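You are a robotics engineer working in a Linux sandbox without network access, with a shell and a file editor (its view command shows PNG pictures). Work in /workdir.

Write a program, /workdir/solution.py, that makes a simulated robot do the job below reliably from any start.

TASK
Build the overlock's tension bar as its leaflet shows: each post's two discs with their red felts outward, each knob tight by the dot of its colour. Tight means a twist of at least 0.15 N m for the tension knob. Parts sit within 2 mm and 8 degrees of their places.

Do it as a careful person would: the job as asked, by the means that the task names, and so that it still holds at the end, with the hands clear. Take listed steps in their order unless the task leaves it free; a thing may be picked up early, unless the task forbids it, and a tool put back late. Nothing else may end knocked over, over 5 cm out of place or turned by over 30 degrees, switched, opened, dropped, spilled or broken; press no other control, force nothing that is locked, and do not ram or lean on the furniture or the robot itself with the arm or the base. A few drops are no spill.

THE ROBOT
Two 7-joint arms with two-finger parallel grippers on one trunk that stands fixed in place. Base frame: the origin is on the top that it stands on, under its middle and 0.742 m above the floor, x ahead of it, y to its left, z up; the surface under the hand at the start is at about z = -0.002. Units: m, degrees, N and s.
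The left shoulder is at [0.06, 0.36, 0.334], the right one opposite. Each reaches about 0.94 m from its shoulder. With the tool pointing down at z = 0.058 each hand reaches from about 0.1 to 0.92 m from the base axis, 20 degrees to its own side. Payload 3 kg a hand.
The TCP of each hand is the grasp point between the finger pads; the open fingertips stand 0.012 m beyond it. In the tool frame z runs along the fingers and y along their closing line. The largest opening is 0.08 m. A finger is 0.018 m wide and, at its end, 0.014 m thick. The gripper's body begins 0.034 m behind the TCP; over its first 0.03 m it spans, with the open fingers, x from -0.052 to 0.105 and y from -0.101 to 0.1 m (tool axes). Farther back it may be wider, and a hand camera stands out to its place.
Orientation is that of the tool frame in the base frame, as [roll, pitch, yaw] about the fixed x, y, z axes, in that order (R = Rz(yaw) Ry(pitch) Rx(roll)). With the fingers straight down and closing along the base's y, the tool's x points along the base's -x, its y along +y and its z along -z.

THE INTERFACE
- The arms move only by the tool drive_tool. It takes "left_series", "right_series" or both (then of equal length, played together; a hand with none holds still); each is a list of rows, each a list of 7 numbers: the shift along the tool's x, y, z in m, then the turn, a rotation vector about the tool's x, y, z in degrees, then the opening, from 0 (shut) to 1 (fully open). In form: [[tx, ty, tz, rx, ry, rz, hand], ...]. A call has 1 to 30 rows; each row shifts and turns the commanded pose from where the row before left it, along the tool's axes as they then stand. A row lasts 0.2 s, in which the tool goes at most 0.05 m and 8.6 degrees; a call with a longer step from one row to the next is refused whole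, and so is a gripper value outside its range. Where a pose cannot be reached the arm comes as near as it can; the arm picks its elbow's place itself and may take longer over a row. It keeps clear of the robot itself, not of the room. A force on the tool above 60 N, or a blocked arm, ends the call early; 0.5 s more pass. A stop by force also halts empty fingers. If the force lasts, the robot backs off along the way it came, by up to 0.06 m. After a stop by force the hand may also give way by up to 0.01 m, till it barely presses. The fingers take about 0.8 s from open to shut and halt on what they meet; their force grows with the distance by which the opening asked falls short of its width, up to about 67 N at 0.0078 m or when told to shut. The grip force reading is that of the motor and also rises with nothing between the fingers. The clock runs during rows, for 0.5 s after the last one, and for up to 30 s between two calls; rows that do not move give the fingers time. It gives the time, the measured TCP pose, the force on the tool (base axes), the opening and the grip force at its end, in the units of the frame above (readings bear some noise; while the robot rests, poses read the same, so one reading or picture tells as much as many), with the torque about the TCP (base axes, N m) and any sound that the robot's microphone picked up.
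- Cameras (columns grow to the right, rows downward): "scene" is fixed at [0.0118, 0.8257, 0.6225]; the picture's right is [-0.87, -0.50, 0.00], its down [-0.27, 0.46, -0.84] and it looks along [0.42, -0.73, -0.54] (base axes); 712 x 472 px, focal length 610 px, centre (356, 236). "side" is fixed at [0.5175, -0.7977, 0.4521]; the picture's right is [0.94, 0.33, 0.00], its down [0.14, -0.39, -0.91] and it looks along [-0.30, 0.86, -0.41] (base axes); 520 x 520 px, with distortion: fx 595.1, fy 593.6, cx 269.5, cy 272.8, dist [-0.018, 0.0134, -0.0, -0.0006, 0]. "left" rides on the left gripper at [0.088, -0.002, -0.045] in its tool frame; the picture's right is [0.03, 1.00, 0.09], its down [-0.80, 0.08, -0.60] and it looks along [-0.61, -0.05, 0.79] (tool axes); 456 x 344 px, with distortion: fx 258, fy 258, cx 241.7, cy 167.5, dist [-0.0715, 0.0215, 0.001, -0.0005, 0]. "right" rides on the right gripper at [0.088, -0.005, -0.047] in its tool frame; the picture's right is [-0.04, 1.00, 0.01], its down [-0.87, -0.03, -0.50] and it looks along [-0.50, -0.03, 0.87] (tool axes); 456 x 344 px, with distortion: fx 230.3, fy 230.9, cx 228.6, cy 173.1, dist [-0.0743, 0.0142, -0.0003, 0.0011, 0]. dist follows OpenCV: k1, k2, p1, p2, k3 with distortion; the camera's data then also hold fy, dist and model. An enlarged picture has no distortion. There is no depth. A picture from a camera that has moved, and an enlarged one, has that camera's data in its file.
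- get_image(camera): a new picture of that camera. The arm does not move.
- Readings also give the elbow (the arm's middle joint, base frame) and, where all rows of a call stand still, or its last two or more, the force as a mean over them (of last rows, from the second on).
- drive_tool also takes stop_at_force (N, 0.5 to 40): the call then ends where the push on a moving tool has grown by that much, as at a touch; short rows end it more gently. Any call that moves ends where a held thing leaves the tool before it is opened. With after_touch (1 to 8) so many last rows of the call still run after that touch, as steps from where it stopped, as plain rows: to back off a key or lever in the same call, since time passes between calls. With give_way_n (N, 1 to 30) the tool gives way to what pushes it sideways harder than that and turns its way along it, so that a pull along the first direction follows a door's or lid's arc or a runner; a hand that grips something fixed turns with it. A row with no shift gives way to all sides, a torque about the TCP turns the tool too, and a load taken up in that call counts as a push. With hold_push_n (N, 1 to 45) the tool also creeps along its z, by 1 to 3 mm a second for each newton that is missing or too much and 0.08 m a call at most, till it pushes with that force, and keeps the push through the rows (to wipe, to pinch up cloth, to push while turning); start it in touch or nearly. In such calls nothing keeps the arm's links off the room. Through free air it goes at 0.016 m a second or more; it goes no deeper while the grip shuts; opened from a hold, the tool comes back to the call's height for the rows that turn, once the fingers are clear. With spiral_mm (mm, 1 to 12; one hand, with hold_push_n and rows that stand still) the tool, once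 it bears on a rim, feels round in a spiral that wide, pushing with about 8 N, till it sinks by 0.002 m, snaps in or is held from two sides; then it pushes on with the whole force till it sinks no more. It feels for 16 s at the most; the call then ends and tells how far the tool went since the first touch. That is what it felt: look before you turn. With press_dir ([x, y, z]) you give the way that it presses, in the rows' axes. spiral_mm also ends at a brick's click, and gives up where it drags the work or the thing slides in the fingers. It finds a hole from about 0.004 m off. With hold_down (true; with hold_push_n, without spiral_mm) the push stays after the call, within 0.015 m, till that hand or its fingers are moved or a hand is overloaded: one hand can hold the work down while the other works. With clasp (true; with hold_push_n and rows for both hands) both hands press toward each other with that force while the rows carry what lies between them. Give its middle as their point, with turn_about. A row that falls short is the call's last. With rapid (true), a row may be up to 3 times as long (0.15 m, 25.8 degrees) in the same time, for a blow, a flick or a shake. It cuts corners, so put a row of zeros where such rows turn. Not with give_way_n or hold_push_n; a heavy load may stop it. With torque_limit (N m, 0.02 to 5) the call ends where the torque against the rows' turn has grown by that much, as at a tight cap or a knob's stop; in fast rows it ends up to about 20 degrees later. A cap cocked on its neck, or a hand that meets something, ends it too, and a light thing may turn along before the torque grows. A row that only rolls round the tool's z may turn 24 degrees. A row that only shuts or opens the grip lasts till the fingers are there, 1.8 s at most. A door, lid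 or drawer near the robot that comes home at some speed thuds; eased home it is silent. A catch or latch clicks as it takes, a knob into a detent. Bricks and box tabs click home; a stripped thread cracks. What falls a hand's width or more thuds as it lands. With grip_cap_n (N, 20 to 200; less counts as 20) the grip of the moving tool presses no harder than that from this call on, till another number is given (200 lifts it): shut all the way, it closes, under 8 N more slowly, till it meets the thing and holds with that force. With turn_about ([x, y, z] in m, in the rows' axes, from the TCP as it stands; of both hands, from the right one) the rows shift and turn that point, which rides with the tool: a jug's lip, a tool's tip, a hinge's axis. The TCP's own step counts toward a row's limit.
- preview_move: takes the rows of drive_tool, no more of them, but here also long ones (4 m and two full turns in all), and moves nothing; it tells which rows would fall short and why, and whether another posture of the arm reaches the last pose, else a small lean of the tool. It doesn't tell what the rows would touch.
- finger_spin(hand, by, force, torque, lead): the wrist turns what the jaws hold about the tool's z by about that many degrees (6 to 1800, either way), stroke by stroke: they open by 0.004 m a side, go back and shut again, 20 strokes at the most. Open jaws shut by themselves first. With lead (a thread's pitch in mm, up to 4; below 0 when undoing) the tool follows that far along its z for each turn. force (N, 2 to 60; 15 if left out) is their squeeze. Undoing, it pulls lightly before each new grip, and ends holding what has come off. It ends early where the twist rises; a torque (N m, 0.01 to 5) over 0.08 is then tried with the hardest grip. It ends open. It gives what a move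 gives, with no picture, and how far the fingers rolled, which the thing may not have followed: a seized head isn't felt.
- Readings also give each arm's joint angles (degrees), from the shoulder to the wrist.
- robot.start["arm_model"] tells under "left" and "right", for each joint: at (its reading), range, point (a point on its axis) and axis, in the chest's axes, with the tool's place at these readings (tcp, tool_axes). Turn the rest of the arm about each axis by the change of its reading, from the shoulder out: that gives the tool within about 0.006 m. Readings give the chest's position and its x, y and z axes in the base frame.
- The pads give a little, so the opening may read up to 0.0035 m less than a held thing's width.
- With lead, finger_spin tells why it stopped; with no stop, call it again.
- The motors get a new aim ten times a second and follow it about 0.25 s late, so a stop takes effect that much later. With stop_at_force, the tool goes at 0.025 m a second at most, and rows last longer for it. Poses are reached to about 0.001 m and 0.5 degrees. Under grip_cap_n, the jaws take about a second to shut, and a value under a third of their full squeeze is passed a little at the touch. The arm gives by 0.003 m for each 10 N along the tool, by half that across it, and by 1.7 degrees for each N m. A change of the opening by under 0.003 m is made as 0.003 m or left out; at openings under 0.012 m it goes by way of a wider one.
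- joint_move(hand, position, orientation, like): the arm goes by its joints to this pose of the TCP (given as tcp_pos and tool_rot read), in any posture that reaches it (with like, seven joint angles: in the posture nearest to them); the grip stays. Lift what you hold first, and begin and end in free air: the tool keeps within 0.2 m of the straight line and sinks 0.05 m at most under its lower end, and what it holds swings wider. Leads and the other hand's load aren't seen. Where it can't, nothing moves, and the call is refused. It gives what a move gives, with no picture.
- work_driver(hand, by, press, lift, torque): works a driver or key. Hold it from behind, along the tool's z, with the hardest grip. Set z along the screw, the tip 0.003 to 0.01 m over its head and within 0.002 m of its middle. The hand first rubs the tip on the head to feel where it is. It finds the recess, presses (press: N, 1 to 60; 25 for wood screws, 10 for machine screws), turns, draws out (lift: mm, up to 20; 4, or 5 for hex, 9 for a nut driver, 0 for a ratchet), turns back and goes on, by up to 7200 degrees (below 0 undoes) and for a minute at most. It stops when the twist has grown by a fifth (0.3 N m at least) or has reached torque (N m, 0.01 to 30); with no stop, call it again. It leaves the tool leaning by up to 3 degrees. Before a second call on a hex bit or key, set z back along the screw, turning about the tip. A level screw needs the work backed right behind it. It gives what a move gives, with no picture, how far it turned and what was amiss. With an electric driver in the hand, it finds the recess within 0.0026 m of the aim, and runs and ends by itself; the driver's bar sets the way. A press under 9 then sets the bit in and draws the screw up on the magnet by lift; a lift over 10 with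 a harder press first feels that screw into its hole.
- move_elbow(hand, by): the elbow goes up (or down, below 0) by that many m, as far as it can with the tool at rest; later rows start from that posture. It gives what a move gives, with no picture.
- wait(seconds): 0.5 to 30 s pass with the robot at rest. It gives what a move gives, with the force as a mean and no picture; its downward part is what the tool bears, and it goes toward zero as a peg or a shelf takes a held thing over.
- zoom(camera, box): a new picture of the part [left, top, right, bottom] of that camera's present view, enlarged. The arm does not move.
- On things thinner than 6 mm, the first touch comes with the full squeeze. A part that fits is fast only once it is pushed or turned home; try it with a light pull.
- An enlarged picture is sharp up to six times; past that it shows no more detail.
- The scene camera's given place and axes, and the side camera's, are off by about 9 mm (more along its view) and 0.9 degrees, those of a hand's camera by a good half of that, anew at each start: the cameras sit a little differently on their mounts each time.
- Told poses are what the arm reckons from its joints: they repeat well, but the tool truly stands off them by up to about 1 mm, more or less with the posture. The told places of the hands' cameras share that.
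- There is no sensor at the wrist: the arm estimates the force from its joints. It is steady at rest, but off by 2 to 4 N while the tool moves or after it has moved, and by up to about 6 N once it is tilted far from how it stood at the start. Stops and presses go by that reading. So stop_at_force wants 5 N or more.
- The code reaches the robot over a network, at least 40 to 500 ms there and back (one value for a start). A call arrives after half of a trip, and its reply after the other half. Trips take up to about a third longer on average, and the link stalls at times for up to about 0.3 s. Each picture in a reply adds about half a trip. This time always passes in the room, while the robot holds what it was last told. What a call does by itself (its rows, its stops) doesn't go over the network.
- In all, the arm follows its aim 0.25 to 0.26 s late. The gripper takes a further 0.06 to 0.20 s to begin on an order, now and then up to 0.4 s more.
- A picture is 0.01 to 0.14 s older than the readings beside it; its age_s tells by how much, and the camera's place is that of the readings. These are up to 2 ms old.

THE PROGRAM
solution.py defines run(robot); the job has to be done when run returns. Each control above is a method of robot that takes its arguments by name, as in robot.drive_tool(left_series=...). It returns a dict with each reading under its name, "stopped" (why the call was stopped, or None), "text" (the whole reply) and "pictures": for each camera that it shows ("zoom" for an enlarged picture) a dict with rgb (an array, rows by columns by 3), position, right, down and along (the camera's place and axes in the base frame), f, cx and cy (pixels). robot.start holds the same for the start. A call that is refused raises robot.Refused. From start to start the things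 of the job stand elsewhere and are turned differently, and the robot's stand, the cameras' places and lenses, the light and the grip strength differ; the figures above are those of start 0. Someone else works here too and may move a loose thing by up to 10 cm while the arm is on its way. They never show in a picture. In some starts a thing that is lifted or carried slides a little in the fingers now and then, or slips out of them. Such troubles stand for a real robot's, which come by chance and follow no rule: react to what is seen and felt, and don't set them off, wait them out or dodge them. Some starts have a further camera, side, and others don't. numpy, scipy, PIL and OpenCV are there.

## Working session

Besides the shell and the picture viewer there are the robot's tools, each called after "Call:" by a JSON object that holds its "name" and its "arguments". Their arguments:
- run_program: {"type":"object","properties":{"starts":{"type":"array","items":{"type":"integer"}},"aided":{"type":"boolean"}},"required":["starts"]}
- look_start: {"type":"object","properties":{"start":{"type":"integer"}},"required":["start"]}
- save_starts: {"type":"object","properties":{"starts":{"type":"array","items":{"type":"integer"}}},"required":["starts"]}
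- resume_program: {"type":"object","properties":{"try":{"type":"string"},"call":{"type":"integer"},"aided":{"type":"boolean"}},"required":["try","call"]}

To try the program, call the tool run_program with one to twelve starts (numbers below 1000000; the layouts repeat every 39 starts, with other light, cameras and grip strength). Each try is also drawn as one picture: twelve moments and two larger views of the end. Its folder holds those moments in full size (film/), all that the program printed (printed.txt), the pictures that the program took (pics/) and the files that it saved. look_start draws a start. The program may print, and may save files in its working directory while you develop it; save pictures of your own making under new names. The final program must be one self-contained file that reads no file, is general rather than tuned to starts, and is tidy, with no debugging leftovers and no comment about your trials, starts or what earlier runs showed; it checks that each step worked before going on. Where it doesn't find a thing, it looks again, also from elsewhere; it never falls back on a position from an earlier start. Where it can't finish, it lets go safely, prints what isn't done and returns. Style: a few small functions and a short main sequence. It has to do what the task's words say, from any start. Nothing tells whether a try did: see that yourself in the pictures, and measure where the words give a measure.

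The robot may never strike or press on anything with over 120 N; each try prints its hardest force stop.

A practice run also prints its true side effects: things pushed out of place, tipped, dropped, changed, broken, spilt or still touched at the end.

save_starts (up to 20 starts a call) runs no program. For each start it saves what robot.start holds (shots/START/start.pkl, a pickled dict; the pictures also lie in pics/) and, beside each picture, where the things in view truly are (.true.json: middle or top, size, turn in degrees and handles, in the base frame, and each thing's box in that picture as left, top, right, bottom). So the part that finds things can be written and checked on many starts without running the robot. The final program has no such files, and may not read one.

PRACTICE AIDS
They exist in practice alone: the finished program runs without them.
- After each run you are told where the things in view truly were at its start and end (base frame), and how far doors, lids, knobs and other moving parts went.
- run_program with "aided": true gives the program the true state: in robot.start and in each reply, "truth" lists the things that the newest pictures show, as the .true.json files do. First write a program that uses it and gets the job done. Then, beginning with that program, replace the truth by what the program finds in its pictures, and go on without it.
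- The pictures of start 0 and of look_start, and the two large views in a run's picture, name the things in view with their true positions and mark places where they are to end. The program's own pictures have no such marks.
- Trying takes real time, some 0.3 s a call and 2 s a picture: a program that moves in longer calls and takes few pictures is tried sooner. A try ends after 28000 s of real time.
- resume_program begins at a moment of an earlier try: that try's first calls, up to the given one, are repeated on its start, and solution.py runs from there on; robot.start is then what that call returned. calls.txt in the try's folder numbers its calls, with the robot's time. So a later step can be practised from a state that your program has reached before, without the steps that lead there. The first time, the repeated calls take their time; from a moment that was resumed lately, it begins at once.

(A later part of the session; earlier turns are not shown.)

```bash
cd /workdir && ls && cat build.sh && wc -l src/* && cat src/70_work.py
```

```text
__pycache__
build.sh
lib0.py
pics
runs
shots
solution.py
src
start0
tmp
tools
#!/bin/bash
# build.sh dev [stop] | final
cd /workdir
if [ "$1" = final ]; then cat src/[0-9]*.py | grep -v '# DEV$' > solution.py
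else (cat src/[0-9]*.py; echo "STOP = '$2'"; [ -n "$3" ] && cat $3; cat src/dev_rec.py) > solution.py; fi
python3 -m pyflakes solution.py 2>/dev/null; python3 -m py_compile solution.py && wc -l solution.py
  154 src/00_geom.py
  164 src/10_arm.py
  125 src/20_edges.py
   90 src/30_shapes.py
  162 src/40_spots.py
  157 src/50_bench.py
  137 src/60_survey.py
  337 src/70_work.py
   40 src/80_main.py
   43 src/dev_rec.py
 1409 total


# ---------------------------------------------------------------- the steps of the job

HEADINGS = range(0, 360, 15)
PITCHES = range(-36, 25, 6)
SLACK = 8 * MM
KNOB_GRIP, KNOB_GAP = pose(hanging(0).T, [0, 0, 2 * MM]), 2 * KNOB.radius + 12 * MM
POST_TOP = POSTS[0, 2]
TWIST = 0.28


def depth_for(shape):
    """How far beyond the TCP a part's middle is held, so that the fingertips stay above the pins of the boards."""
    return 3.5 * MM if shape in (FELT_UP, DOME_UP) else 19.5 * MM - shape.half


def grasps(bench, part, index):
    """The ways to take a part that is meant for a post: across its axis or, where it lies on its side, by its ends."""
    tilt = angle_between(part.axis, UP)
    rotations = [swing(UP, part.axis) @ hanging(heading, pitch) for heading in HEADINGS for pitch in (0, -10, -20, -30) if tilt < 45]
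    rotations += [hanging(bearing_of(part.axis) + back, pitch) for back in range(0, 360, 90 if tilt > 75 else 180) for pitch in PITCHES if tilt]
    post = pose(hanging(0), bench.on_post(index, POST_TOP))
    options = []
    for arm, rotation in itertools.product(bench.arms, rotations):
        askew = angle_between(rotation[:, 2], -part.axis)
        askew = min(askew, 180 - askew + 30 * (part.shape is not SPRING))
        depth = 7 * MM if tilt > 60 else depth_for(part.shape) + askew * 0.09 * MM
        tool = pose(rotation, part.place - rotation[:, 2] * depth)
        leaning = angle_between(rotation[:, 2], -UP) * (0.5 if arm.reach(tool) < NEAREST_REACH else 0.05)
        options.append((arm, tool, 1.5 * strain(arm, post) + leaning + np.interp(askew, [0, 10, 20, 40, 90], [0, 1, 4.5, 6.5, 18]) + 0.3 * (arm is not bench.arm)))
    return options


def pinpoint(bench, part, views):
    """Takes another view of a loose part and refines its pose; if it doesn't lie as it did, notes what is there instead."""
    views.append(bench.arm.look(part.place, 0.026))
    placed, score = catch(part.shape, part.pose, views[-1], [2, 2, 4, 8, 8, 8], 8 * MM, (0, -2, 2, -4, 4, -7, 7))
    kind = kind_of(views[-1], part.shape, placed)
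    print("   seen", kind, fmt(placed), "%.2f" % score)  # DEV
    other = identify(views[-1], part.place) if score < 0.75 or not kind else None
    if other and (other.score > score + 0.1 or not kind):
        print("   other", other.kind, name(other), fmt(other.pose), "%.2f" % other.score, check(bench, other))  # DEV
        bench.parts[bench.parts.index(part)] = other
        raise Trouble("it lies differently")
    if score < part.shape.least or not kind:
        bench.parts.remove(part)
        scan(bench, 0.3, part.place[1], 0.15)
        raise Trouble("it is no longer where it was")
    part.pose = fit(part.shape, placed, views, [2, 2, 2, 5, 5, 5], reaches=COARSE_TO_FINE[1:])[0]
    part.kind = part.kind if part.kind.endswith(kind) else kind


def grip(bench, arm, part):
    """Shuts an arm's fingers on a part; the face toward the wrist counts as its upper one from then on."""
    require(apply(inverse(arm.pose), part.place)[2] - part.shape.half < 11 * MM, "something keeps the fingers from it")
    arm.set_opening(0)
    print("   gap %.1f" % (arm.gap * 1000), arm.joints)  # DEV
    shape, held = part.shape, inverse(arm.pose) @ part.pose
    free, half_width = ([0, 1, 0], shape.half) if abs(held[1, 2]) > 0.7 else ([1, 0, 1], shape.radius)
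    require(-5 * MM < arm.gap - 2 * half_width < 1.5 * MM, "the fingers did not close on it")
    held = pose(swing(held[:3, 2], held[:3, 2] * free) @ held[:3, :3], held[:3, 3] * [1, 0, 1])
    if held[2, 2] > 0:
        shape, held = SPRING if shape is SPRING else shape.flipped, held @ pose(turn([180, 0, 0]))
    bench.arm, bench.held, bench.gripped = arm, Part(shape, part.kind, held, part.score), held


def pick(bench, kind, shape, index):
    """Takes a loose part between the fingers and lifts it."""
    part = find(bench, kind, shape)
    opening = 2 * shape.radius + SLACK
    tool = approach(bench, grasps(bench, part, index), opening, 0.03)
    arm, views, place, axis = bench.arm, [], part.place, part.axis

    def grasp():
        require(kind.endswith(part.kind), f"this is a {part.kind}")
        require(angle_between(axis, part.axis) < 12, "it lies differently")
        return pose(swing(axis, part.axis), part.place) @ shifted(tool, -place)

    arm.opening = opening
    if not arm.tucked:
        arm.go(*route(bench, arm, tool)[:-1])
        pinpoint(bench, part, views)
    arm.go(shifted(grasp(), UP * 0.03), step=0.02)
    pinpoint(bench, part, views)
    print("   part", fmt(part.pose), check(bench, part))  # DEV
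    arm.creep(grasp(), (0.014, 0))
    grip(bench, arm, part)
    bench.parts.remove(part)
    arm.go(shifted(arm.aim, UP * 0.03), step=0.006)
    inspect_held(bench)


def inspect_held(bench):
    """Measures anew how the part sits in the fingers, in the tool's frame; returns by how many degrees it has tipped."""
    arm, held, before = bench.arm, bench.held, bench.held.pose
    require(arm.gap > held.shape.radius, "it slipped out of the fingers")
    view = arm.look(apply(arm.pose, held.place), 0.019)
    view.tool = pose()
    for tips in ([0], range(-72, 73, 12)):
        fits = [catch(held.shape, nudged(bench.gripped, [0, 0, 0, 0, tip, 0]), view, [0.8, 0.2, 1.5, 2, 6, 2], 7 * MM) for tip in tips]
        placed, score = max(fits, key=lambda found: found[1] - 0.045 * np.sqrt(angle_between(found[0][:3, 2], before[:3, 2])))
        if score > held.shape.least + 0.14:
            break
    print("   held", fmt(placed), "%.2f" % score, "on bar", fmt(inverse(bench.bar) @ arm.pose @ placed))  # DEV
    require(score > 0.45, "it is not to be seen in the fingers")
    held.pose = placed
    if length((placed - bench.gripped)[:3, 3]) > 2 * MM or angle_between(placed[:3, 2], bench.gripped[:3, 2]) > 5:
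        bench.gripped = pose(placed[:3, :3], placed[:3, 3] * [1, 0, 1])
    return angle_between(before[:3, 2], placed[:3, 2])


def set_down(bench):
    """Puts the held part on a bare, open place, so nearly upright that it settles on its end."""
    arm, held = bench.arm, bench.held
    use(bench, arm)
    arm.go(*route(bench, arm, lookout(arm, 0.3, 0)))
    places, unrest = bare_places(arm.overview(), bench.table)
    room = length((places[:, None] - bench.obstacles(arm))[..., :2]).min(1)
    costs = 20 * unrest + np.interp(room, [0, 0.04, 0.08], [50, 5, 0]) + [3 * strain(arm, pose(hanging(0), place)) for place in places]
    opening, options = 2 * held.shape.radius + SLACK, []
    for index, heading, pitch in itertools.product(np.argsort(costs)[:6], HEADINGS[::2], PITCHES):
        axis, offset = (hanging(heading, pitch) @ held.pose[:3, 2:]).T
        tool = pose(hanging(heading, pitch), places[index] + UP * (held.shape.half * axis[2] + held.shape.radius * length(axis[:2])) - offset)
        options.append((arm, tool, costs[index] - costs.min() + 0.25 * angle_between(axis, UP) + 50 * (arm.reach(tool) < NEAREST_REACH)))
    tool = approach(bench, options, opening, 0.03)
    arm.go(*route(bench, arm, shifted(tool, UP * 0.03)), step=0.02)
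    arm.creep(tool, (0.014, 0))
    bench.parts.append(Part(held.shape, held.kind, pose(place=apply(arm.pose, held.place)), held.score))
    bench.held = None
    arm.set_opening(opening)
    arm.go(shifted(arm.aim, UP * 0.03), step=0.01)


def turn_over(bench):
    """Passes the held part to the other hand, which takes it from its other face."""
    giver, taker, held = bench.arm, bench.other(bench.arm), bench.held
    opening = 2 * held.shape.radius + 12 * MM
    use(bench, giver)
    go_to_middle(bench, giver)
    taker.set_opening(opening)
    try:
        for arm, joints in zip((giver, taker), FACING_JOINTS):
            arm.swing_to(joints)
        inspect_held(bench)
        placed = giver.pose @ held.pose
        along, across = placed[:3, 2], unit(np.cross(placed[:3, 2], giver.pose[:3, 1]))
        across *= np.sign(across @ taker.pose[:3, 1])
        tool = pose(np.transpose([np.cross(across, along), across, along]), placed[:3, 3] - along * depth_for(held.shape))
        require(length(turn_of(inverse(taker.pose) @ tool)) < 45, "it sits too far askew to be passed on")
        taker.go(shifted(tool, along * -0.035), step=0.01)
        taker.go(shifted(tool, taker.aim[:3, 3] - taker.place), step=0.005, stop_at_force=10)
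        grip(bench, taker, Part(held.shape, held.kind, placed, held.score))
    finally:
        bench.other(bench.arm).set_opening(opening)
        for arm, joints in ((bench.other(bench.arm), REST_JOINTS), (bench.arm, USUAL_JOINTS)):
            arm.move(arm.aim @ pose(place=UP * -0.05), step=0.01)
            arm.swing_to(joints)
    inspect_held(bench)


def refit_bar(bench, index):
    """Measures the bar anew about one post; if it is not where it was, finds it again and gives up this attempt."""
    near = [i for i in range(4) if abs(i - index) < 2]
    views = [bench.arm.look(apply(bench.bar, (DOTS[i] + POSTS[i]) / 2), 0.032) for i in near]
    views.append(bench.arm.look(bench.on_post(index, POST_TOP), 0.014))
    spread = [4, 4, 0.5, 0.15, 0.15, 2]
    guesses = [bench.bar] + [catch(bench.bar_shape, bench.bar, view, [4, 4, 0.01, 0.01, 0.01, 2], 10 * MM, (0,))[0] for view in views]
    placed, score = best(fit(bench.bar_shape, guess, views, spread, reaches=COARSE_TO_FINE) for guess in guesses)
    print("   bar", (apply(placed, POSTS[index]) - apply(bench.bar, POSTS[index])) * 1000, fmt(placed), "yaw %.1f" % bearing_of(placed[:, 0]), "%.2f" % score)  # DEV
    if score < 0.5 or abs(placed[2, 3] - bench.bar[2, 3]) > 2.5 * MM:
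        untuck(bench, bench.arm)
        bench.bar = bench.home = levelled(seek_bar(bench)[0])
        raise Trouble("the bar is no longer where it was")
    bench.bar = levelled(placed @ pose(place=POSTS[index])) @ pose(place=-POSTS[index])


def seat_of(bench, shape, index):
    """The height above the bar at which the next part's middle comes to rest on a post."""
    return shape.half + (POST_TOP - 0.7 * MM if shape is KNOB else bench.bar_shape.stacks[index])


def slide_on(bench, mouth, depth):
    """Lines the tool up over the pose in which the held part meets a post's end, and lowers it; returns whether the part went on."""
    arm = bench.arm
    arm.creep(mouth, (2 * MM,))
    for _ in range(4):
        miss = (mouth[:3, 3] - arm.place) * [1, 1, 0]
        if length(miss) < 0.35 * MM:
            break
        arm.go(shifted(arm.aim, 0.7 * miss - UP * 0.2 * MM))
        print("   settle", ((arm.place - mouth[:3, 3]) * 1000).round(2))  # DEV
    arm.move(shifted(arm.aim, UP * (mouth[2, 3] - 3 * MM - arm.place[2])), step=1.5 * MM, stop_at_force=6)
    require(inspect_held(bench) < 6, "it caught on the post's end")
    if bench.held.shape is KNOB:
        return True
    arm.move(shifted(arm.aim, UP * (mouth[2, 3] - depth - arm.place[2])), step=0.004, stop_at_force=7)
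    print("   down", ((arm.place - mouth[:3, 3] + UP * depth) * 1000).round(2))  # DEV
    return arm.place[2] < mouth[2, 3] - 6 * MM


def thread(bench, index):
    """Lowers the held part over a post and lets go; where it lands on the post's end, it feels for it along the line of sight."""
    arm, held = bench.arm, bench.held
    opening, mouth, seat = 2 * held.shape.radius + SLACK, POST_TOP + held.shape.half, seat_of(bench, held.shape, index)
    hover = mouth + (18 + 0.7 * angle_between(held.pose[:3, 2], -UP)) * MM
    across = bearing_of(bench.bar[:, 1])
    options = [(arm, holding(held.pose, bench.on_post(index, seat), across + twist), 1 - np.cos(np.radians(2 * twist))) for twist in HEADINGS]
    heading = arm.polar(approach(bench, options, opening, hover - seat))[3]

    def at(height, ahead=0):
        return holding(held.pose, bench.on_post(index, height) + turn(UP * heading)[:, 0] * ahead * MM, heading)

    arm.go(*route(bench, arm, at(hover)))
    refit_bar(bench, index)
    inspect_held(bench)
    for ahead in (0, 0, -1.2, 1.2, -2.4, 2.4):
        arm.creep(at(mouth, ahead), (9 * MM, 5 * MM))
        inspect_held(bench)
        if slide_on(bench, at(mouth, ahead), mouth - seat - 0.5 * MM):
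            break
        print("poke failed", ahead)  # DEV
        arm.go(raised(arm.aim, at(mouth + 4 * MM)[2, 3]), step=0.004)
    else:
        raise Trouble("it does not go over the post")
    arm.set_opening(opening)
    bench.held = None
    arm.go(raised(arm.aim, at(hover)[2, 3]), step=0.015)


def sight_on_post(bench, shape, index, height):
    """The pose of a part that should be on a post at about this height, or None if no such part is there."""
    guess = pose(place=bench.on_post(index, height))
    view = bench.arm.look(guess[:3, 3], 0.022)
    placed, score = catch(shape, guess, view, [2, 2, 3, 3, 3, 1], 8 * MM)
    print("   on post", kind_of(view, shape, placed), fmt(inverse(bench.bar @ pose(place=FEET[index])) @ placed), "%.2f" % score)  # DEV
    return placed if score > shape.least and kind_of(view, shape, placed) else None


def withdraw(bench):
    """After a mishap: opens the fingers unless they still hold the part, and rises straight up."""
    arm = bench.arm
    if bench.held and arm.gap < bench.held.shape.radius:
        bench.held = None
    if not bench.held:
        arm.set_opening(max(arm.opening, min(arm.gap + SLACK, FULL_GAP)))
    arm.move(raised(arm.aim, np.interp(arm.polar(arm.aim)[0], [0.16, 0.22], [0.055, 0.1]) if arm.tucked else TRAVEL_HEIGHT), step=0.01)


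def persist(bench, what, step, *arguments):
    """Tries a step until it works, getting clear after each mishap; a hard knock uses up much of its patience."""
    bench.tried, patience = [], 12
    while patience > 0:
        try:
            return step(bench, *arguments)
        except (Trouble, bench.robot.Refused) as trouble:
            print(f"{what}: {trouble}")
            patience -= 6 if "passed its limit" in str(trouble) else 1
            withdraw(bench)
    raise Trouble(f"{what} failed again and again")


def hover_over(bench, index):
    """Brings an empty hand over a post, by choice that of an arm which is well stretched, and measures the bar there."""
    tools = [holding(KNOB_GRIP, bench.on_post(index, seat_of(bench, KNOB, index)), heading) for heading in HEADINGS]
    tool = approach(bench, [(arm, tool, 40 * max(0.52 - arm.reach(tool), 0)) for arm in bench.arms for tool in tools], KNOB_GAP, 0.035)
    bench.arm.opening = KNOB_GAP
    bench.arm.go(*route(bench, bench.arm, shifted(tool, UP * 0.035)))
    refit_bar(bench, index)


def confirm(bench, shape, index):
    """Whether the next part is to be seen in its place on a post; if so, it counts as mounted."""
    seat = seat_of(bench, shape, index)
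    if sight_on_post(bench, shape, index, seat) is None:
        return False
    bench.bar_shape.stacks[index] = seat + shape.half
    return True


def mount(bench, kind, shape, index):
    """Puts a part on a post with the right face up, and makes sure that it sits there."""
    print("MOUNT", kind, index, name(Part(shape, kind, None, 0)))  # DEV
    if not bench.held and any(length((tool[:3, 3] - bench.on_post(index, 0))[:2]) < 0.02 for _, tool in bench.tried):
        hover_over(bench, index)
        if confirm(bench, shape, index):
            return
    if not bench.held:
        pick(bench, kind, shape, index)
    if angle_between(bench.held.pose[:3, 2], -UP) > 38:
        set_down(bench)
        bench.tried = []
        raise Trouble("it had to be stood upright first")
    if bench.held.shape is not shape:
        turn_over(bench)
    thread(bench, index)
    require(confirm(bench, shape, index), "it is not to be seen on its post")


def draw_back(bench, index):
    """The loose bar creeps while a knob is turned; this draws it back by that knob."""
    arm, way = bench.arm, (apply(bench.home, FEET[index]) - bench.on_post(index, 0)) * [1, 1, 0]
    if 6 * MM < length(way) < 35 * MM:
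        print("the bar is drawn back", way * 1000)  # DEV
        arm.set_opening(2 * KNOB.radius - 2 * MM)
        arm.move(shifted(arm.aim, way), step=1.5 * MM, stop_at_force=12)


def tighten(bench, index):
    """Screws a knob down until it takes the twist."""
    print("TIGHTEN", index)  # DEV
    hover_over(bench, index)
    arm, place = bench.arm, follow_knob(bench, index)
    for turns in range(6):
        stopped = arm.creep(holding(KNOB_GRIP, place, arm.polar(arm.pose)[3]), (0,) if turns else (0.022, 0))
        require(not stopped or arm.place[2] < place[2] + 6 * MM, "something keeps the fingers from it")
        if turns:
            draw_back(bench, index)
        reply = bench.robot.finger_spin(hand=arm.side, by=720, lead=1.0, torque=TWIST)
        arm.read(reply, resync=True)
        print("   spin", arm.side, arm.place * 1000, arm.joints, extra(reply))  # DEV
        arm.set_opening(KNOB_GAP)
        place = follow_knob(bench, index)
        if "torque asked for" in reply["text"] and place[2] < bench.on_post(index, 43 * MM)[2]:
            arm.go(shifted(arm.aim, UP * 0.035), step=0.01)
            return
    raise Trouble("it does not get tight")


def follow_knob(bench, index):
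    """Where a knob is on its post; the loose bar may have gone along with it."""
    placed = sight_on_post(bench, KNOB, index, bench.bar_shape.stacks[index] - KNOB.half)
    require(placed is not None, "it is not on its post")
    offset = placed[:3, 3] - bench.on_post(index, 0)
    bench.bar = shifted(bench.bar, offset * [1, 1, 0])
    bench.bar_shape.stacks[index] = offset[2] + KNOB.half
    return placed[:3, 3]
```

```bash
cd /workdir && cat src/00_geom.py src/10_arm.py src/20_edges.py src/30_shapes.py
```

```text
"""Builds the overlock's tension bar: two discs, a spring and a knob on each of its four posts."""
import itertools
from contextlib import suppress
from dataclasses import dataclass
from functools import cached_property, lru_cache

import cv2
import numpy as np
from scipy import ndimage, optimize
from scipy.spatial.transform import Rotation

MM = 0.001
UP = np.array([0.0, 0.0, 1.0])


class Trouble(Exception):
    """A step did not work as it should."""


def require(condition, complaint):
    if not condition:
        raise Trouble(complaint)


# ---------------------------------------------------------------- geometry

def pose(rotation=np.eye(3), place=(0, 0, 0)):
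    matrix = np.eye(4)
    matrix[:3, :3], matrix[:3, 3] = rotation, place
    return matrix


def turn(vector):
    """Rotation matrix of a rotation vector in degrees."""
    return Rotation.from_rotvec(np.array(vector, float), degrees=True).as_matrix()


def turn_of(rotation):
    return Rotation.from_matrix(rotation[:3, :3]).as_rotvec(degrees=True)


def apply(matrix, points):
    return np.asarray(points) @ matrix[:3, :3].T + matrix[:3, 3]


def shifted(matrix, by):
    return pose(place=by) @ matrix


def raised(matrix, height):
    return shifted(matrix, UP * max(height - matrix[2, 3], 0))


def backed(tool, height):
    """A hanging tool drawn back along its fingers till it is at least so high."""
    return shifted(tool, tool[:3, 2] / min(tool[2, 2], -0.7) * max(height - tool[2, 3], 0))


def nudged(matrix, change):
    """A pose shifted by three lengths in mm and turned about its own origin by a rotation vector."""
    return pose(turn(change[3:]) @ matrix[:3, :3], matrix[:3, 3] + np.multiply(change[:3], MM))


def unit(vectors):
    return vectors / np.maximum(np.linalg.norm(vectors, axis=-1, keepdims=True), 1e-12)


def length(vectors):
    return np.linalg.norm(vectors, axis=-1)


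def angle_between(a, b):
    return np.degrees(np.arccos(np.clip(unit(a) @ unit(b), -1, 1)))


def swing(a, b):
    """The smallest rotation that takes direction a to direction b."""
    return turn(unit(np.cross(a, b)) * angle_between(a, b))


def bearing_of(vector):
    return np.degrees(np.arctan2(vector[1], vector[0]))


def wrap(degrees, middle=0.0):
    return (degrees - middle + 180) % 360 - 180 + middle


def hanging(heading, pitch=0.0):
    """Tool axes with the fingers down; the camera looks along the heading, and pitch swings the fingers toward it."""
    return turn(UP * heading) @ np.diag([-1.0, 1.0, -1.0]) @ turn([0, pitch, 0])


inverse = np.linalg.inv


def told_pose(picture):
    axes = np.array([picture["right"], picture["down"], picture["along"]]).T
    return pose(Rotation.from_matrix(axes).as_matrix(), picture["position"])


class View:
    """An undistorted picture of a hand's camera, with the poses of that camera and that hand."""

    def __init__(self, picture, arm):
        self.rgb, self.arm, self.gap = picture["rgb"], arm, arm.gap
        self.tool = told_pose(picture) @ inverse(arm.mount)
        self.f, self.middle = picture["f"], np.array([picture["cx"], picture["cy"]]) - 0.5

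    @property
    def pose(self):
        return self.tool @ self.arm.camera

    @property
    def eye(self):
        return self.pose[:3, 3]

    @cached_property
    def logs(self):
        """Smoothed log colours, in which an edge is as strong in shade as in light."""
        return np.log(cv2.GaussianBlur(np.float32(self.rgb), (0, 0), 1.2) + 20)

    def project(self, points):
        local = (points - self.eye) @ self.pose[:3, :3]
        return local[..., :2] / np.maximum(local[..., 2:], 1e-6) * self.f + self.middle

    def rays(self, pixels):
        flat = (np.asarray(pixels) - self.middle) / self.f
        return unit(np.concatenate([flat, np.ones_like(flat[..., :1])], -1) @ self.pose[:3, :3].T)

    def on_level(self, pixels, z):
        rays = self.rays(pixels)
        return self.eye + rays * (z - self.eye[2]) / np.minimum(rays[..., 2:], -1e-3)

    def scale(self, point):
        """Pixels per metre at a point."""
        return self.f / ((point - self.eye) @ self.pose[:3, 2])

    def shows(self, pixels, margin=2):
        return np.all((pixels >= margin) & (pixels < np.array(self.rgb.shape[1::-1]) - 1 - margin), -1)

    def sees(self, points):
        """Which points are in the picture and not behind a finger."""
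        local, eye = apply(inverse(self.tool), points), apply(inverse(self.tool), self.eye)
        share = np.clip((np.array([[-9], [0], [9]]) * MM - local[:, 0]) / (eye[0] - local[:, 0]), 0, 1)
        x, y, z = np.moveaxis(local + (eye - local) * share[..., None], -1, 0) / MM
        beyond = abs(y) - self.gap / MM / 2
        hidden = (abs(x) < 9.5) & (z < 11.5) & (beyond > -0.7) & (beyond < 16.5 - np.minimum(z, 0) / 2)
        return ~hidden.any(0) & self.shows(self.project(points), 4)


def sample(image, pixels):
    """Bilinear values of an image at a two-dimensional array of pixel places."""
    return cv2.remap(image, np.float32(pixels), None, cv2.INTER_LINEAR, borderMode=cv2.BORDER_REPLICATE)


# ---------------------------------------------------------------- one arm with its camera

FULL_GAP = 0.08
TRAVEL_HEIGHT = 0.115
NEAREST_REACH, TUCKED_REACH = 0.31, 0.28
REST_JOINTS = np.array([-28, -27, 0, 133, 0, 74, 0.0])
USUAL_JOINTS = np.array([40, -25, 0, 168, 0, 37, -45.0])
TUCKED_JOINTS = np.array([84, 13, -51, 148, -156, -27, -45.0])
FACING_JOINTS = np.array([[24, -23, 0, 158, 107, 73, roll] for roll in (0.0, -90.0)])


class Arm:
    """An arm works in its usual posture, or tucked: with the wrist turned over, to reach close to its own base."""

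    def __init__(self, robot, side):
        self.robot, self.side, self.sign = robot, side, 1 if side == "left" else -1
        self.model = robot.start["arm_model"][side]
        self.base = np.add(robot.start["chest position"], self.model["point"][0]) * [1, 1, 0]
        self.read(robot.start, resync=True)
        self.opening = self.gap
        self.lens = robot.get_image(camera=side)["pictures"][side]
        self.size = np.array(self.lens["rgb"].shape[1::-1])
        self.camera = self.mount = inverse(self.pose) @ told_pose(self.lens)
        self.rest = self.tool_at(REST_JOINTS)
        self.white = None

    def read(self, reply, resync=False):
        """Takes in a reply's readings; returns why the arm stopped, or None."""
        rotation = Rotation.from_euler("xyz", reply[f"{self.side}_tool_rot"], degrees=True).as_matrix()
        self.pose = pose(rotation, reply[f"{self.side}_tcp_pos"])
        self.gap = reply[f"{self.side}_finger_gap"]
        self.joints = np.array(reply[f"{self.side}_joint angles"])
        stopped = reply["stopped"] or ("out of reach" if "out of reach" in reply["text"] else None)
        if resync or stopped:
            self.aim = self.pose
        return stopped

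    @property
    def place(self):
        return self.pose[:3, 3]

    @property
    def tucked(self):
        return self.joints[4] < -90

    def at(self, reach, bearing, z, heading):
        """A hanging pose; the bearing from the base, and the heading from that, count toward the arm's own side."""
        return pose(hanging((bearing + heading) * self.sign), self.base + turn(UP * bearing * self.sign) @ [reach, 0, z])

    def reach(self, tool):
        """How far the wrist is from the base's axis."""
        return length((apply(tool, [0, 0, -0.21]) - self.base)[:2])

    def middle_heading(self, tool, tucked):
        return bearing_of(tool[:3, 3] - self.base) - (195 if tucked else 45) * self.sign

    def polar(self, tool):
        """Distance, bearing and height about the base, and the heading within the wrist's range."""
        offset = tool[:3, 3] - self.base
        heading = wrap(bearing_of(tool[:, 1]) - 90, self.middle_heading(tool, self.tucked))
        return np.array([length(offset[:2]), bearing_of(offset), offset[2], heading])

    def between(self, start, goal, step, twist):
        """Poses from start to goal: long ways swing round the base, and a hanging hand turns within the wrist's range."""
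        a, b = self.polar(start), self.polar(goal)
        if max(start[2, 2], goal[2, 2]) > -0.5:
            a[3] = b[3] = 0
        way = goal[:3, 3] - start[:3, 3]
        tilt = turn_of(turn(UP * -b[3]) @ goal[:3, :3] @ start[:3, :3].T @ turn(UP * a[3]))
        arc = length((b - a)[:3] * [1, np.radians(max(a[0], b[0])), 1])
        count = int(max(arc / step, np.hypot(b[3] - a[3], length(tilt)) / twist)) + 1
        for t in np.arange(1, count + 1) / count:
            reach, bearing, z, heading = a + (b - a) * t
            place = self.base + turn(UP * bearing) @ [reach, 0, z]
            rotation = turn(UP * heading) @ turn(tilt * t) @ turn(UP * -a[3]) @ start[:3, :3]
            yield pose(rotation, place if length(way[:2]) > 0.06 else start[:3, 3] + way * t)

    def path(self, goals, step, twist):
        poses = [self.aim]
        for goal in goals:
            poses += self.between(poses[-1], goal, step, twist)
        return poses

    def rows(self, goals, step, twist):
        poses = self.path(goals, step, twist)
        steps = [inverse(a) @ b for a, b in zip(poses, poses[1:])]
        return [np.r_[s[:3, 3], turn_of(s), np.clip(self.opening / FULL_GAP, 0, 1)].tolist() for s in steps]

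    def can_reach(self, *goals):
        plans = (self.rows(goals, 0.03 * coarse, 10 * coarse) for coarse in itertools.count(1, 0.5))
        rows = next(rows for rows in plans if len(rows) <= 30)
        return "fall short" not in self.robot.preview_move(**{f"{self.side}_series": rows})["text"]

    def move(self, *goals, step=0.04, **options):
        """Moves through poses and comes to rest; returns why the arm stopped early, or None."""
        rows = self.rows([*goals, goals[-1]], step, 8)
        self.aim = goals[-1]
        for first in range(0, len(rows), 30):
            stopped = self.read(self.robot.drive_tool(**{f"{self.side}_series": rows[first:first + 30]}, **options))
            if stopped:
                print("   stop:", stopped[:150], self.place * 1000, self.joints)  # DEV
                return stopped
        return None

    def go(self, *goals, **options):
        stopped = self.move(*goals, **options)
        require(not stopped, f"the {self.side} arm stopped: {stopped}")

    def creep(self, goal, heights):
        """Feels its way down to a pose in stages, each making up for the arm's lag; returns why it stopped, or None."""
        for height in heights:
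            stopped = self.move(shifted(goal, UP * height + self.aim[:3, 3] - self.place), step=(4 if height else 2) * MM, stop_at_force=8)
            print("   creep %.0f" % (height * 1000), ((self.place - goal[:3, 3] - UP * height) * 1000).round(2))  # DEV
            if stopped:
                return stopped
        return None

    def tool_at(self, joints):
        """The tool's pose at some joint angles."""
        chain = pose(place=self.robot.start["chest position"])
        for axis, point, angle in zip(self.model["axis"], self.model["point"], joints - self.model["at"]):
            rotation = turn(np.multiply(axis, angle))
            chain = chain @ pose(rotation, point - rotation @ point)
        return chain @ pose(np.transpose(self.model["tool_axes"]), self.model["tcp"])

    def swing_to(self, joints, halvings=5):
        """Turns the joints evenly to new angles; in halves where the whole way is refused."""
        tool = self.tool_at(joints)
        angles = Rotation.from_matrix(tool[:3, :3]).as_euler("xyz", degrees=True)
        try:
            reply = self.robot.joint_move(hand=self.side, position=tool[:3, 3].tolist(), orientation=angles.tolist(), like=joints.tolist())
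        except self.robot.Refused:
            require(halvings, f"the {self.side} arm cannot change its posture")
            self.swing_to((joints + self.joints) / 2, halvings - 1)
            self.swing_to(joints, halvings - 1)
            return
        stopped = self.read(reply, resync=True)
        if stopped:
            require("left the tool" in stopped, f"the {self.side} arm stopped: {stopped}")
            self.swing_to(joints)

    def set_opening(self, opening):
        self.opening = opening
        self.move(self.aim)

    def zoom(self, low, high):
        box = np.clip([low, high], 0, self.size).ravel().tolist()
        return View(self.robot.zoom(camera=self.side, box=box)["pictures"]["zoom"], self)

    def overview(self):
        return self.zoom((0, 0), self.size)

    def look(self, point, radius):
        """An enlarged picture of the ball with this radius about a point."""
        local = apply(inverse(self.pose @ self.camera), point)
        depth = max(local[2], 0.3 * length(local))
        flat = local[:2] / depth
        k1, k2 = self.lens.get("dist", [0, 0])[:2]
        pixel = flat * np.polyval([k2, k1, 1], flat @ flat) * self.lens["f"] + [self.lens["cx"], self.lens["cy"]]
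        half = self.size * np.clip(radius * self.lens["f"] * length(local) / depth ** 2 / self.size[1], 1 / 12, 1 / 2)
        middle = np.clip(pixel, half, self.size - half)
        return self.zoom(middle - half, middle + half)


# ---------------------------------------------------------------- fitting outlines to pictures
# An outline is an array [point, 2, 3]: points on a thing's edges, each with a second point just along the edge.

def ring(radius, z=0.0, count=48, middle=(0, 0)):
    angles = np.linspace(0, 2 * np.pi, count, endpoint=False)[:, None] + [0, 1e-3]
    return np.stack([middle[0] + radius * np.cos(angles), middle[1] + radius * np.sin(angles), z + 0 * angles], -1)


def line(start, end, count):
    share = np.linspace(0, 1, count)[:, None, None] + [[0], [1e-3]]
    return np.multiply(start, 1 - share) + np.multiply(end, share)


def edge_pixels(view, outline):
    pixels = view.project(outline)
    return pixels[:, 0], unit(pixels[:, 1] - pixels[:, 0])[:, ::-1] * [1, -1]


@lru_cache(8)
def slopes_of(view, grain):
    """Products of a picture's slopes (across, mixed, down), at a grain of so many pixels."""
    logs = cv2.GaussianBlur(view.logs, (0, 0), 0.6 * grain) * np.float32(grain / 8)
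    du, dv = cv2.Sobel(logs, -1, 1, 0), cv2.Sobel(logs, -1, 0, 1)
    return np.stack([(du * du).sum(2), (du * dv).sum(2), (dv * dv).sum(2)], -1)


def best_shift(view, outline, reach, grain):
    """The shift across the line of sight, within reach, that lays an outline best on the picture's edges."""
    scale = view.scale(outline[:, 0].mean(0))
    steps = np.arange(-int(reach / grain), int(reach / grain) + 1) * grain
    shifts = np.stack(np.meshgrid(steps, steps), -1)
    shifts = shifts[length(shifts) <= reach]
    pixels, normals = edge_pixels(view, outline)
    places = pixels + shifts[:, None] * scale
    uu, uv, vv = np.moveaxis(sample(slopes_of(view, max(round(grain * scale, 1), 0.5)), places), -1, 0)
    across = uu * normals[:, 0] ** 2 + 2 * uv * normals[:, 0] * normals[:, 1] + vv * normals[:, 1] ** 2
    strength = np.sqrt(uu + vv)
    score = ((across / (uu + vv + 1e-9)) ** 6 * strength / (strength + 0.04) * view.shows(places)).mean(1)
    return view.pose[:3, :2] @ shifts[score.argmax()], score.max()


def nearest_edges(view, outline, reach):
    """For each point of an outline: the picture's edge within reach (pixels), the normal, and how sure it is (0 to 1)."""
    pixels, normals = edge_pixels(view, outline)
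    if not len(pixels):
        return pixels, normals, np.zeros(0)
    span = np.clip(reach, 2, 60)[:, None] + 1
    steps = np.arange(-int(2 * span.max()), int(2 * span.max()) + 1) / 2
    places = pixels[:, None] + normals[:, None] * steps[:, None]
    along = (normals[:, ::-1] * [1, -1])[:, None]
    profile = sum(sample(view.logs, places + along * k) for k in (-2, 0, 2)) / 3
    slope = length(ndimage.gaussian_filter1d(profile, 1.5, axis=1, order=1, mode="nearest")) * 2
    before, here, after = slope[:, :-2], slope[:, 1:-1], slope[:, 2:]
    sure = here ** 2 / (here ** 2 + 0.015 ** 2) * (here >= before) * (here > after) * (abs(steps[1:-1]) < span)
    pick = np.arange(len(pixels)), (sure * here ** 0.3 * np.exp(-(steps[1:-1] / span) ** 2)).argmax(1)
    fine = (after - before)[pick] / np.maximum(2 * (2 * here - before - after)[pick], 1e-9)
    found = pixels + normals * (steps[1:-1][pick[1]] + np.clip(fine, -1, 1) / 2)[:, None]
    return found, normals, sure[pick] * view.shows(found, 3)


def misses(view, outline, edges):
    """Distances in pixels from an outline's points to their edges."""
    return ((view.project(outline[:, 0]) - edges[0]) * edges[1]).sum(1)


def jacobian(function, at):
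    value = function(at)
    return value, np.array([(function(at + step) - value) / 1e-3 for step in np.eye(len(at)) * 1e-3]).T


class Match:
    """A shape's outline paired with the edges near it in one view."""

    def __init__(self, shape, guess, view, reach):
        self.view = view
        self.outline, play = shape.outline(view, guess)
        scale = view.scale(guess[:3, 3]) * MM
        self.edges = nearest_edges(view, apply(guess, self.outline), np.maximum(reach, 1.5 * play) * scale)
        self.noise = np.hypot(play * scale, 0.5)
        self.limit = np.maximum(self.noise, reach * scale / 3)

    def errors(self, guess):
        return misses(self.view, apply(guess, self.outline), self.edges)

    def weights(self, errors):
        return self.edges[2] / self.noise / np.sqrt(1 + (errors / self.limit) ** 2)

    def agreement(self, guess):
        return self.edges[2] / (1 + (self.errors(guess) / self.noise / 1.5) ** 4)


def fit(shape, guess, views, spread, change=np.zeros(6), reaches=(0.8, 0.6, 0.5, 0.4, 0.35, 0.35)):
    """The pose near a guess (spread: six sigmas, mm and degrees) that suits the views best, and how well (0 to 1)."""
    for reach in reaches:
        matches = [Match(shape, nudged(guess, change), view, reach) for view in views]
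        for _ in range(2):
            normal, pull = np.diag(1.0 / np.square(spread)), change / np.square(spread)
            for match in matches:
                errors, slopes = jacobian(lambda c: match.errors(nudged(guess, c)), change)
                weighted = slopes.T * match.weights(errors) ** 2 / 4
                normal, pull = normal + weighted @ slopes, pull + weighted @ errors
            change = change - np.linalg.solve(normal, pull)
    agreement = np.concatenate([match.agreement(nudged(guess, change)) for match in matches])
    return nudged(guess, change), agreement.sum() / max(len(agreement), 30)


def best(fits):
    return max(fits, key=lambda found: found[1])


def catch(shape, guess, view, spread, reach=5 * MM, depths=(0, -1.5, 1.5, -3, 3)):
    """Like fit, for one view and a guess that may be some millimetres off."""
    outline = apply(guess, shape.outline(view, guess)[0])
    if len(outline) < 10:
        return guess, 0.0
    shift = best_shift(view, outline, reach, max(reach / 14, 0.3 * MM))[0]
    ray = unit(guess[:3, 3] + shift - view.eye)
    weighted = ray / np.square(spread[:3])
    shift -= ray * (weighted @ shift) / (weighted @ ray)
    shifts = [shift + ray * depth * MM for depth in depths]
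    shifts = [s + best_shift(view, outline + s, 1.21 * MM, 0.2 * MM)[0] for s in shifts]
    fits = [fit(shape, guess, [view], spread, np.r_[s / MM, 0, 0, 0]) for s in shifts + [np.zeros(3)]]
    return max(fits, key=lambda found: found[1] - 0.03 * length((found[0] - guess)[:3, 3] / MM / spread[:3]))


# ---------------------------------------------------------------- the shapes of the things (sizes in mm)

class Round:
    """A part that is round about its z axis: its profile (z, radius), its circular edges (radius, z, play),
    and the least score at which a fit counts as a sight of it."""

    def __init__(self, profile, rings, least, flank_play=None):
        self.profile, self.rings, self.least, self.flank_play = np.array(profile, float), np.array(rings), least, flank_play
        self.radius, self.half = self.profile[:, 1].max() * MM, self.profile[-1, 0] * MM
        circles = [ring(radius, z, int(20 + 3.7 * radius)) for radius, z, _ in rings]
        self.edges = np.concatenate(circles)
        self.play = np.repeat([play for *_, play in rings], [len(circle) for circle in circles])

    @cached_property
    def flipped(self):
        other = Round(self.profile[::-1] * [-1, 1], self.rings * [1, -1, 1], self.least, self.flank_play)
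        other.flipped = self
        return other

    def silhouette(self, eye):
        """Where the line of sight grazes a cylinder's flank, or a dome."""
        if self.flank_play:
            side, end = unit(np.cross(eye, UP)) * self.radius / MM, UP * (self.half / MM - 1)
            count = int(9 * length(unit(eye)[:2]) ** 2)
            return np.concatenate([line(side - end, side + end, count), line(-side - end, end - side, count)])
        circle = ring(1, 0, 70)
        pick = (abs(eye[2]) * self.profile[:, 1] - np.sign(eye[2]) * np.outer(circle[:, 0] @ eye, self.profile[:, 0])).argmax(1)
        z, radius = self.profile[pick].T
        return (circle * radius[:, None, None] + UP * z[:, None, None])[radius * MM < self.radius]

    def outline(self, view, placed):
        """The edges that a view can see, in the part's frame, and the play of each point."""
        eye = apply(inverse(placed), view.eye) / MM
        points = self.edges[:, :1]
        toward = points + unit(eye - points) * np.array([[0.4], [1], [2], [4], [8]])
        free = np.all(length(toward[..., :2]) > np.interp(toward[..., 2], *self.profile.T, 0, 0), 1)
        grazed = self.silhouette(eye)
        edges = np.concatenate([self.edges[free], grazed]) * MM
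        play = np.r_[self.play[free], [self.flank_play or 0.1] * len(grazed)]
        seen = view.sees(apply(placed, edges[:, 0]))
        return edges[seen], play[seen]


FELT_UP = Round([(-2, 7.5), (-1.5, 10), (-0.35, 12), (0.9, 13.4), (2, 13.4)],
                [(11.47, 2.05, 0.15), (4.43, 2.1, 0.15), (3.27, 2, 0.15), (13.43, 2, 0.15), (13.43, 0.9, 0.2), (3.27, -2.08, 0.06)], 0.56)
DOME_UP = FELT_UP.flipped
SPRING = Round([(-8, 8.9), (8, 8.9)],
               [(radius, z * end, play) for end in (-1, 1) for radius, z, play in [(8.95, 8, 0.1), (3.24, 8, 0.1), (8.95, 6, 0.2)]], 0.58, 0.7)
KNOB = Round([(-9, 13.1), (9, 13.1)], [(7.45, 9.5, 0.15), (13.15, 9, 0.4), (13.15, -8.8, 0.4), (3.3, -9, 0.3)], 0.66, 0.4)

COLOURS = ("yellow", "red", "green", "blue")
POSTS = np.array([[x, 0, 38.3] for x in (-93, -31, 31, 93)]) * MM
FEET = POSTS * [1, 1, 0]
DOTS = FEET - [0, 27 * MM, 0]
BAR_TOP, BOSS, BOARD = 22 * MM, 8 * MM, 8 * MM


class BarShape:
    """The bar's dots and the ends of its posts; its frame lies on its top, midway between the posts."""

    def __init__(self):
        self.stacks = np.full(4, BOSS)

    def outline(self, view, placed):
        eye = apply(inverse(placed), view.eye) / MM
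        dots = np.concatenate([ring(7.87, 0, 40, dot / MM) for dot in DOTS])
        for foot, stack in zip(FEET / MM, self.stacks / MM):
            sight = dots[:, :1] + (eye - dots[:, :1]) * np.linspace(8, stack, 8)[:, None] / eye[2]
            dots = dots[length((sight - foot)[..., :2]).min(1) > 14]
        pieces = [dots]
        for top, stack in zip(POSTS / MM, self.stacks / MM):
            if stack < top[2]:
                side = unit(np.cross(eye - top, UP)) * 2.95
                pieces += [ring(2.0, top[2], 24, top)] + [line(top + s - 2 * UP, top + s - 6 * UP, 6) for s in (side, -side)]
        edges = np.concatenate(pieces) * MM
        seen = view.sees(apply(placed, edges[:, 0]))
        return edges[seen], np.full(seen.sum(), 0.08)


class FingersShape:
    """Two edges of each finger's pad, in the tool's frame."""

    def outline(self, view, placed):
        y = view.gap / MM / 2
        pad = np.concatenate([line([8.58, y + 9.47, 0.9], [8.58, y + 9.47, 7.9], 12), line([8.58, y + 1.5, 9.92], [8.58, y + 8, 9.92], 12)])
        edges = np.concatenate([pad, pad * [1, -1, 1]]) * MM
        seen = view.shows(view.project(apply(placed, edges[:, 0])))
        return edges[seen], np.full(seen.sum(), 0.08)
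```

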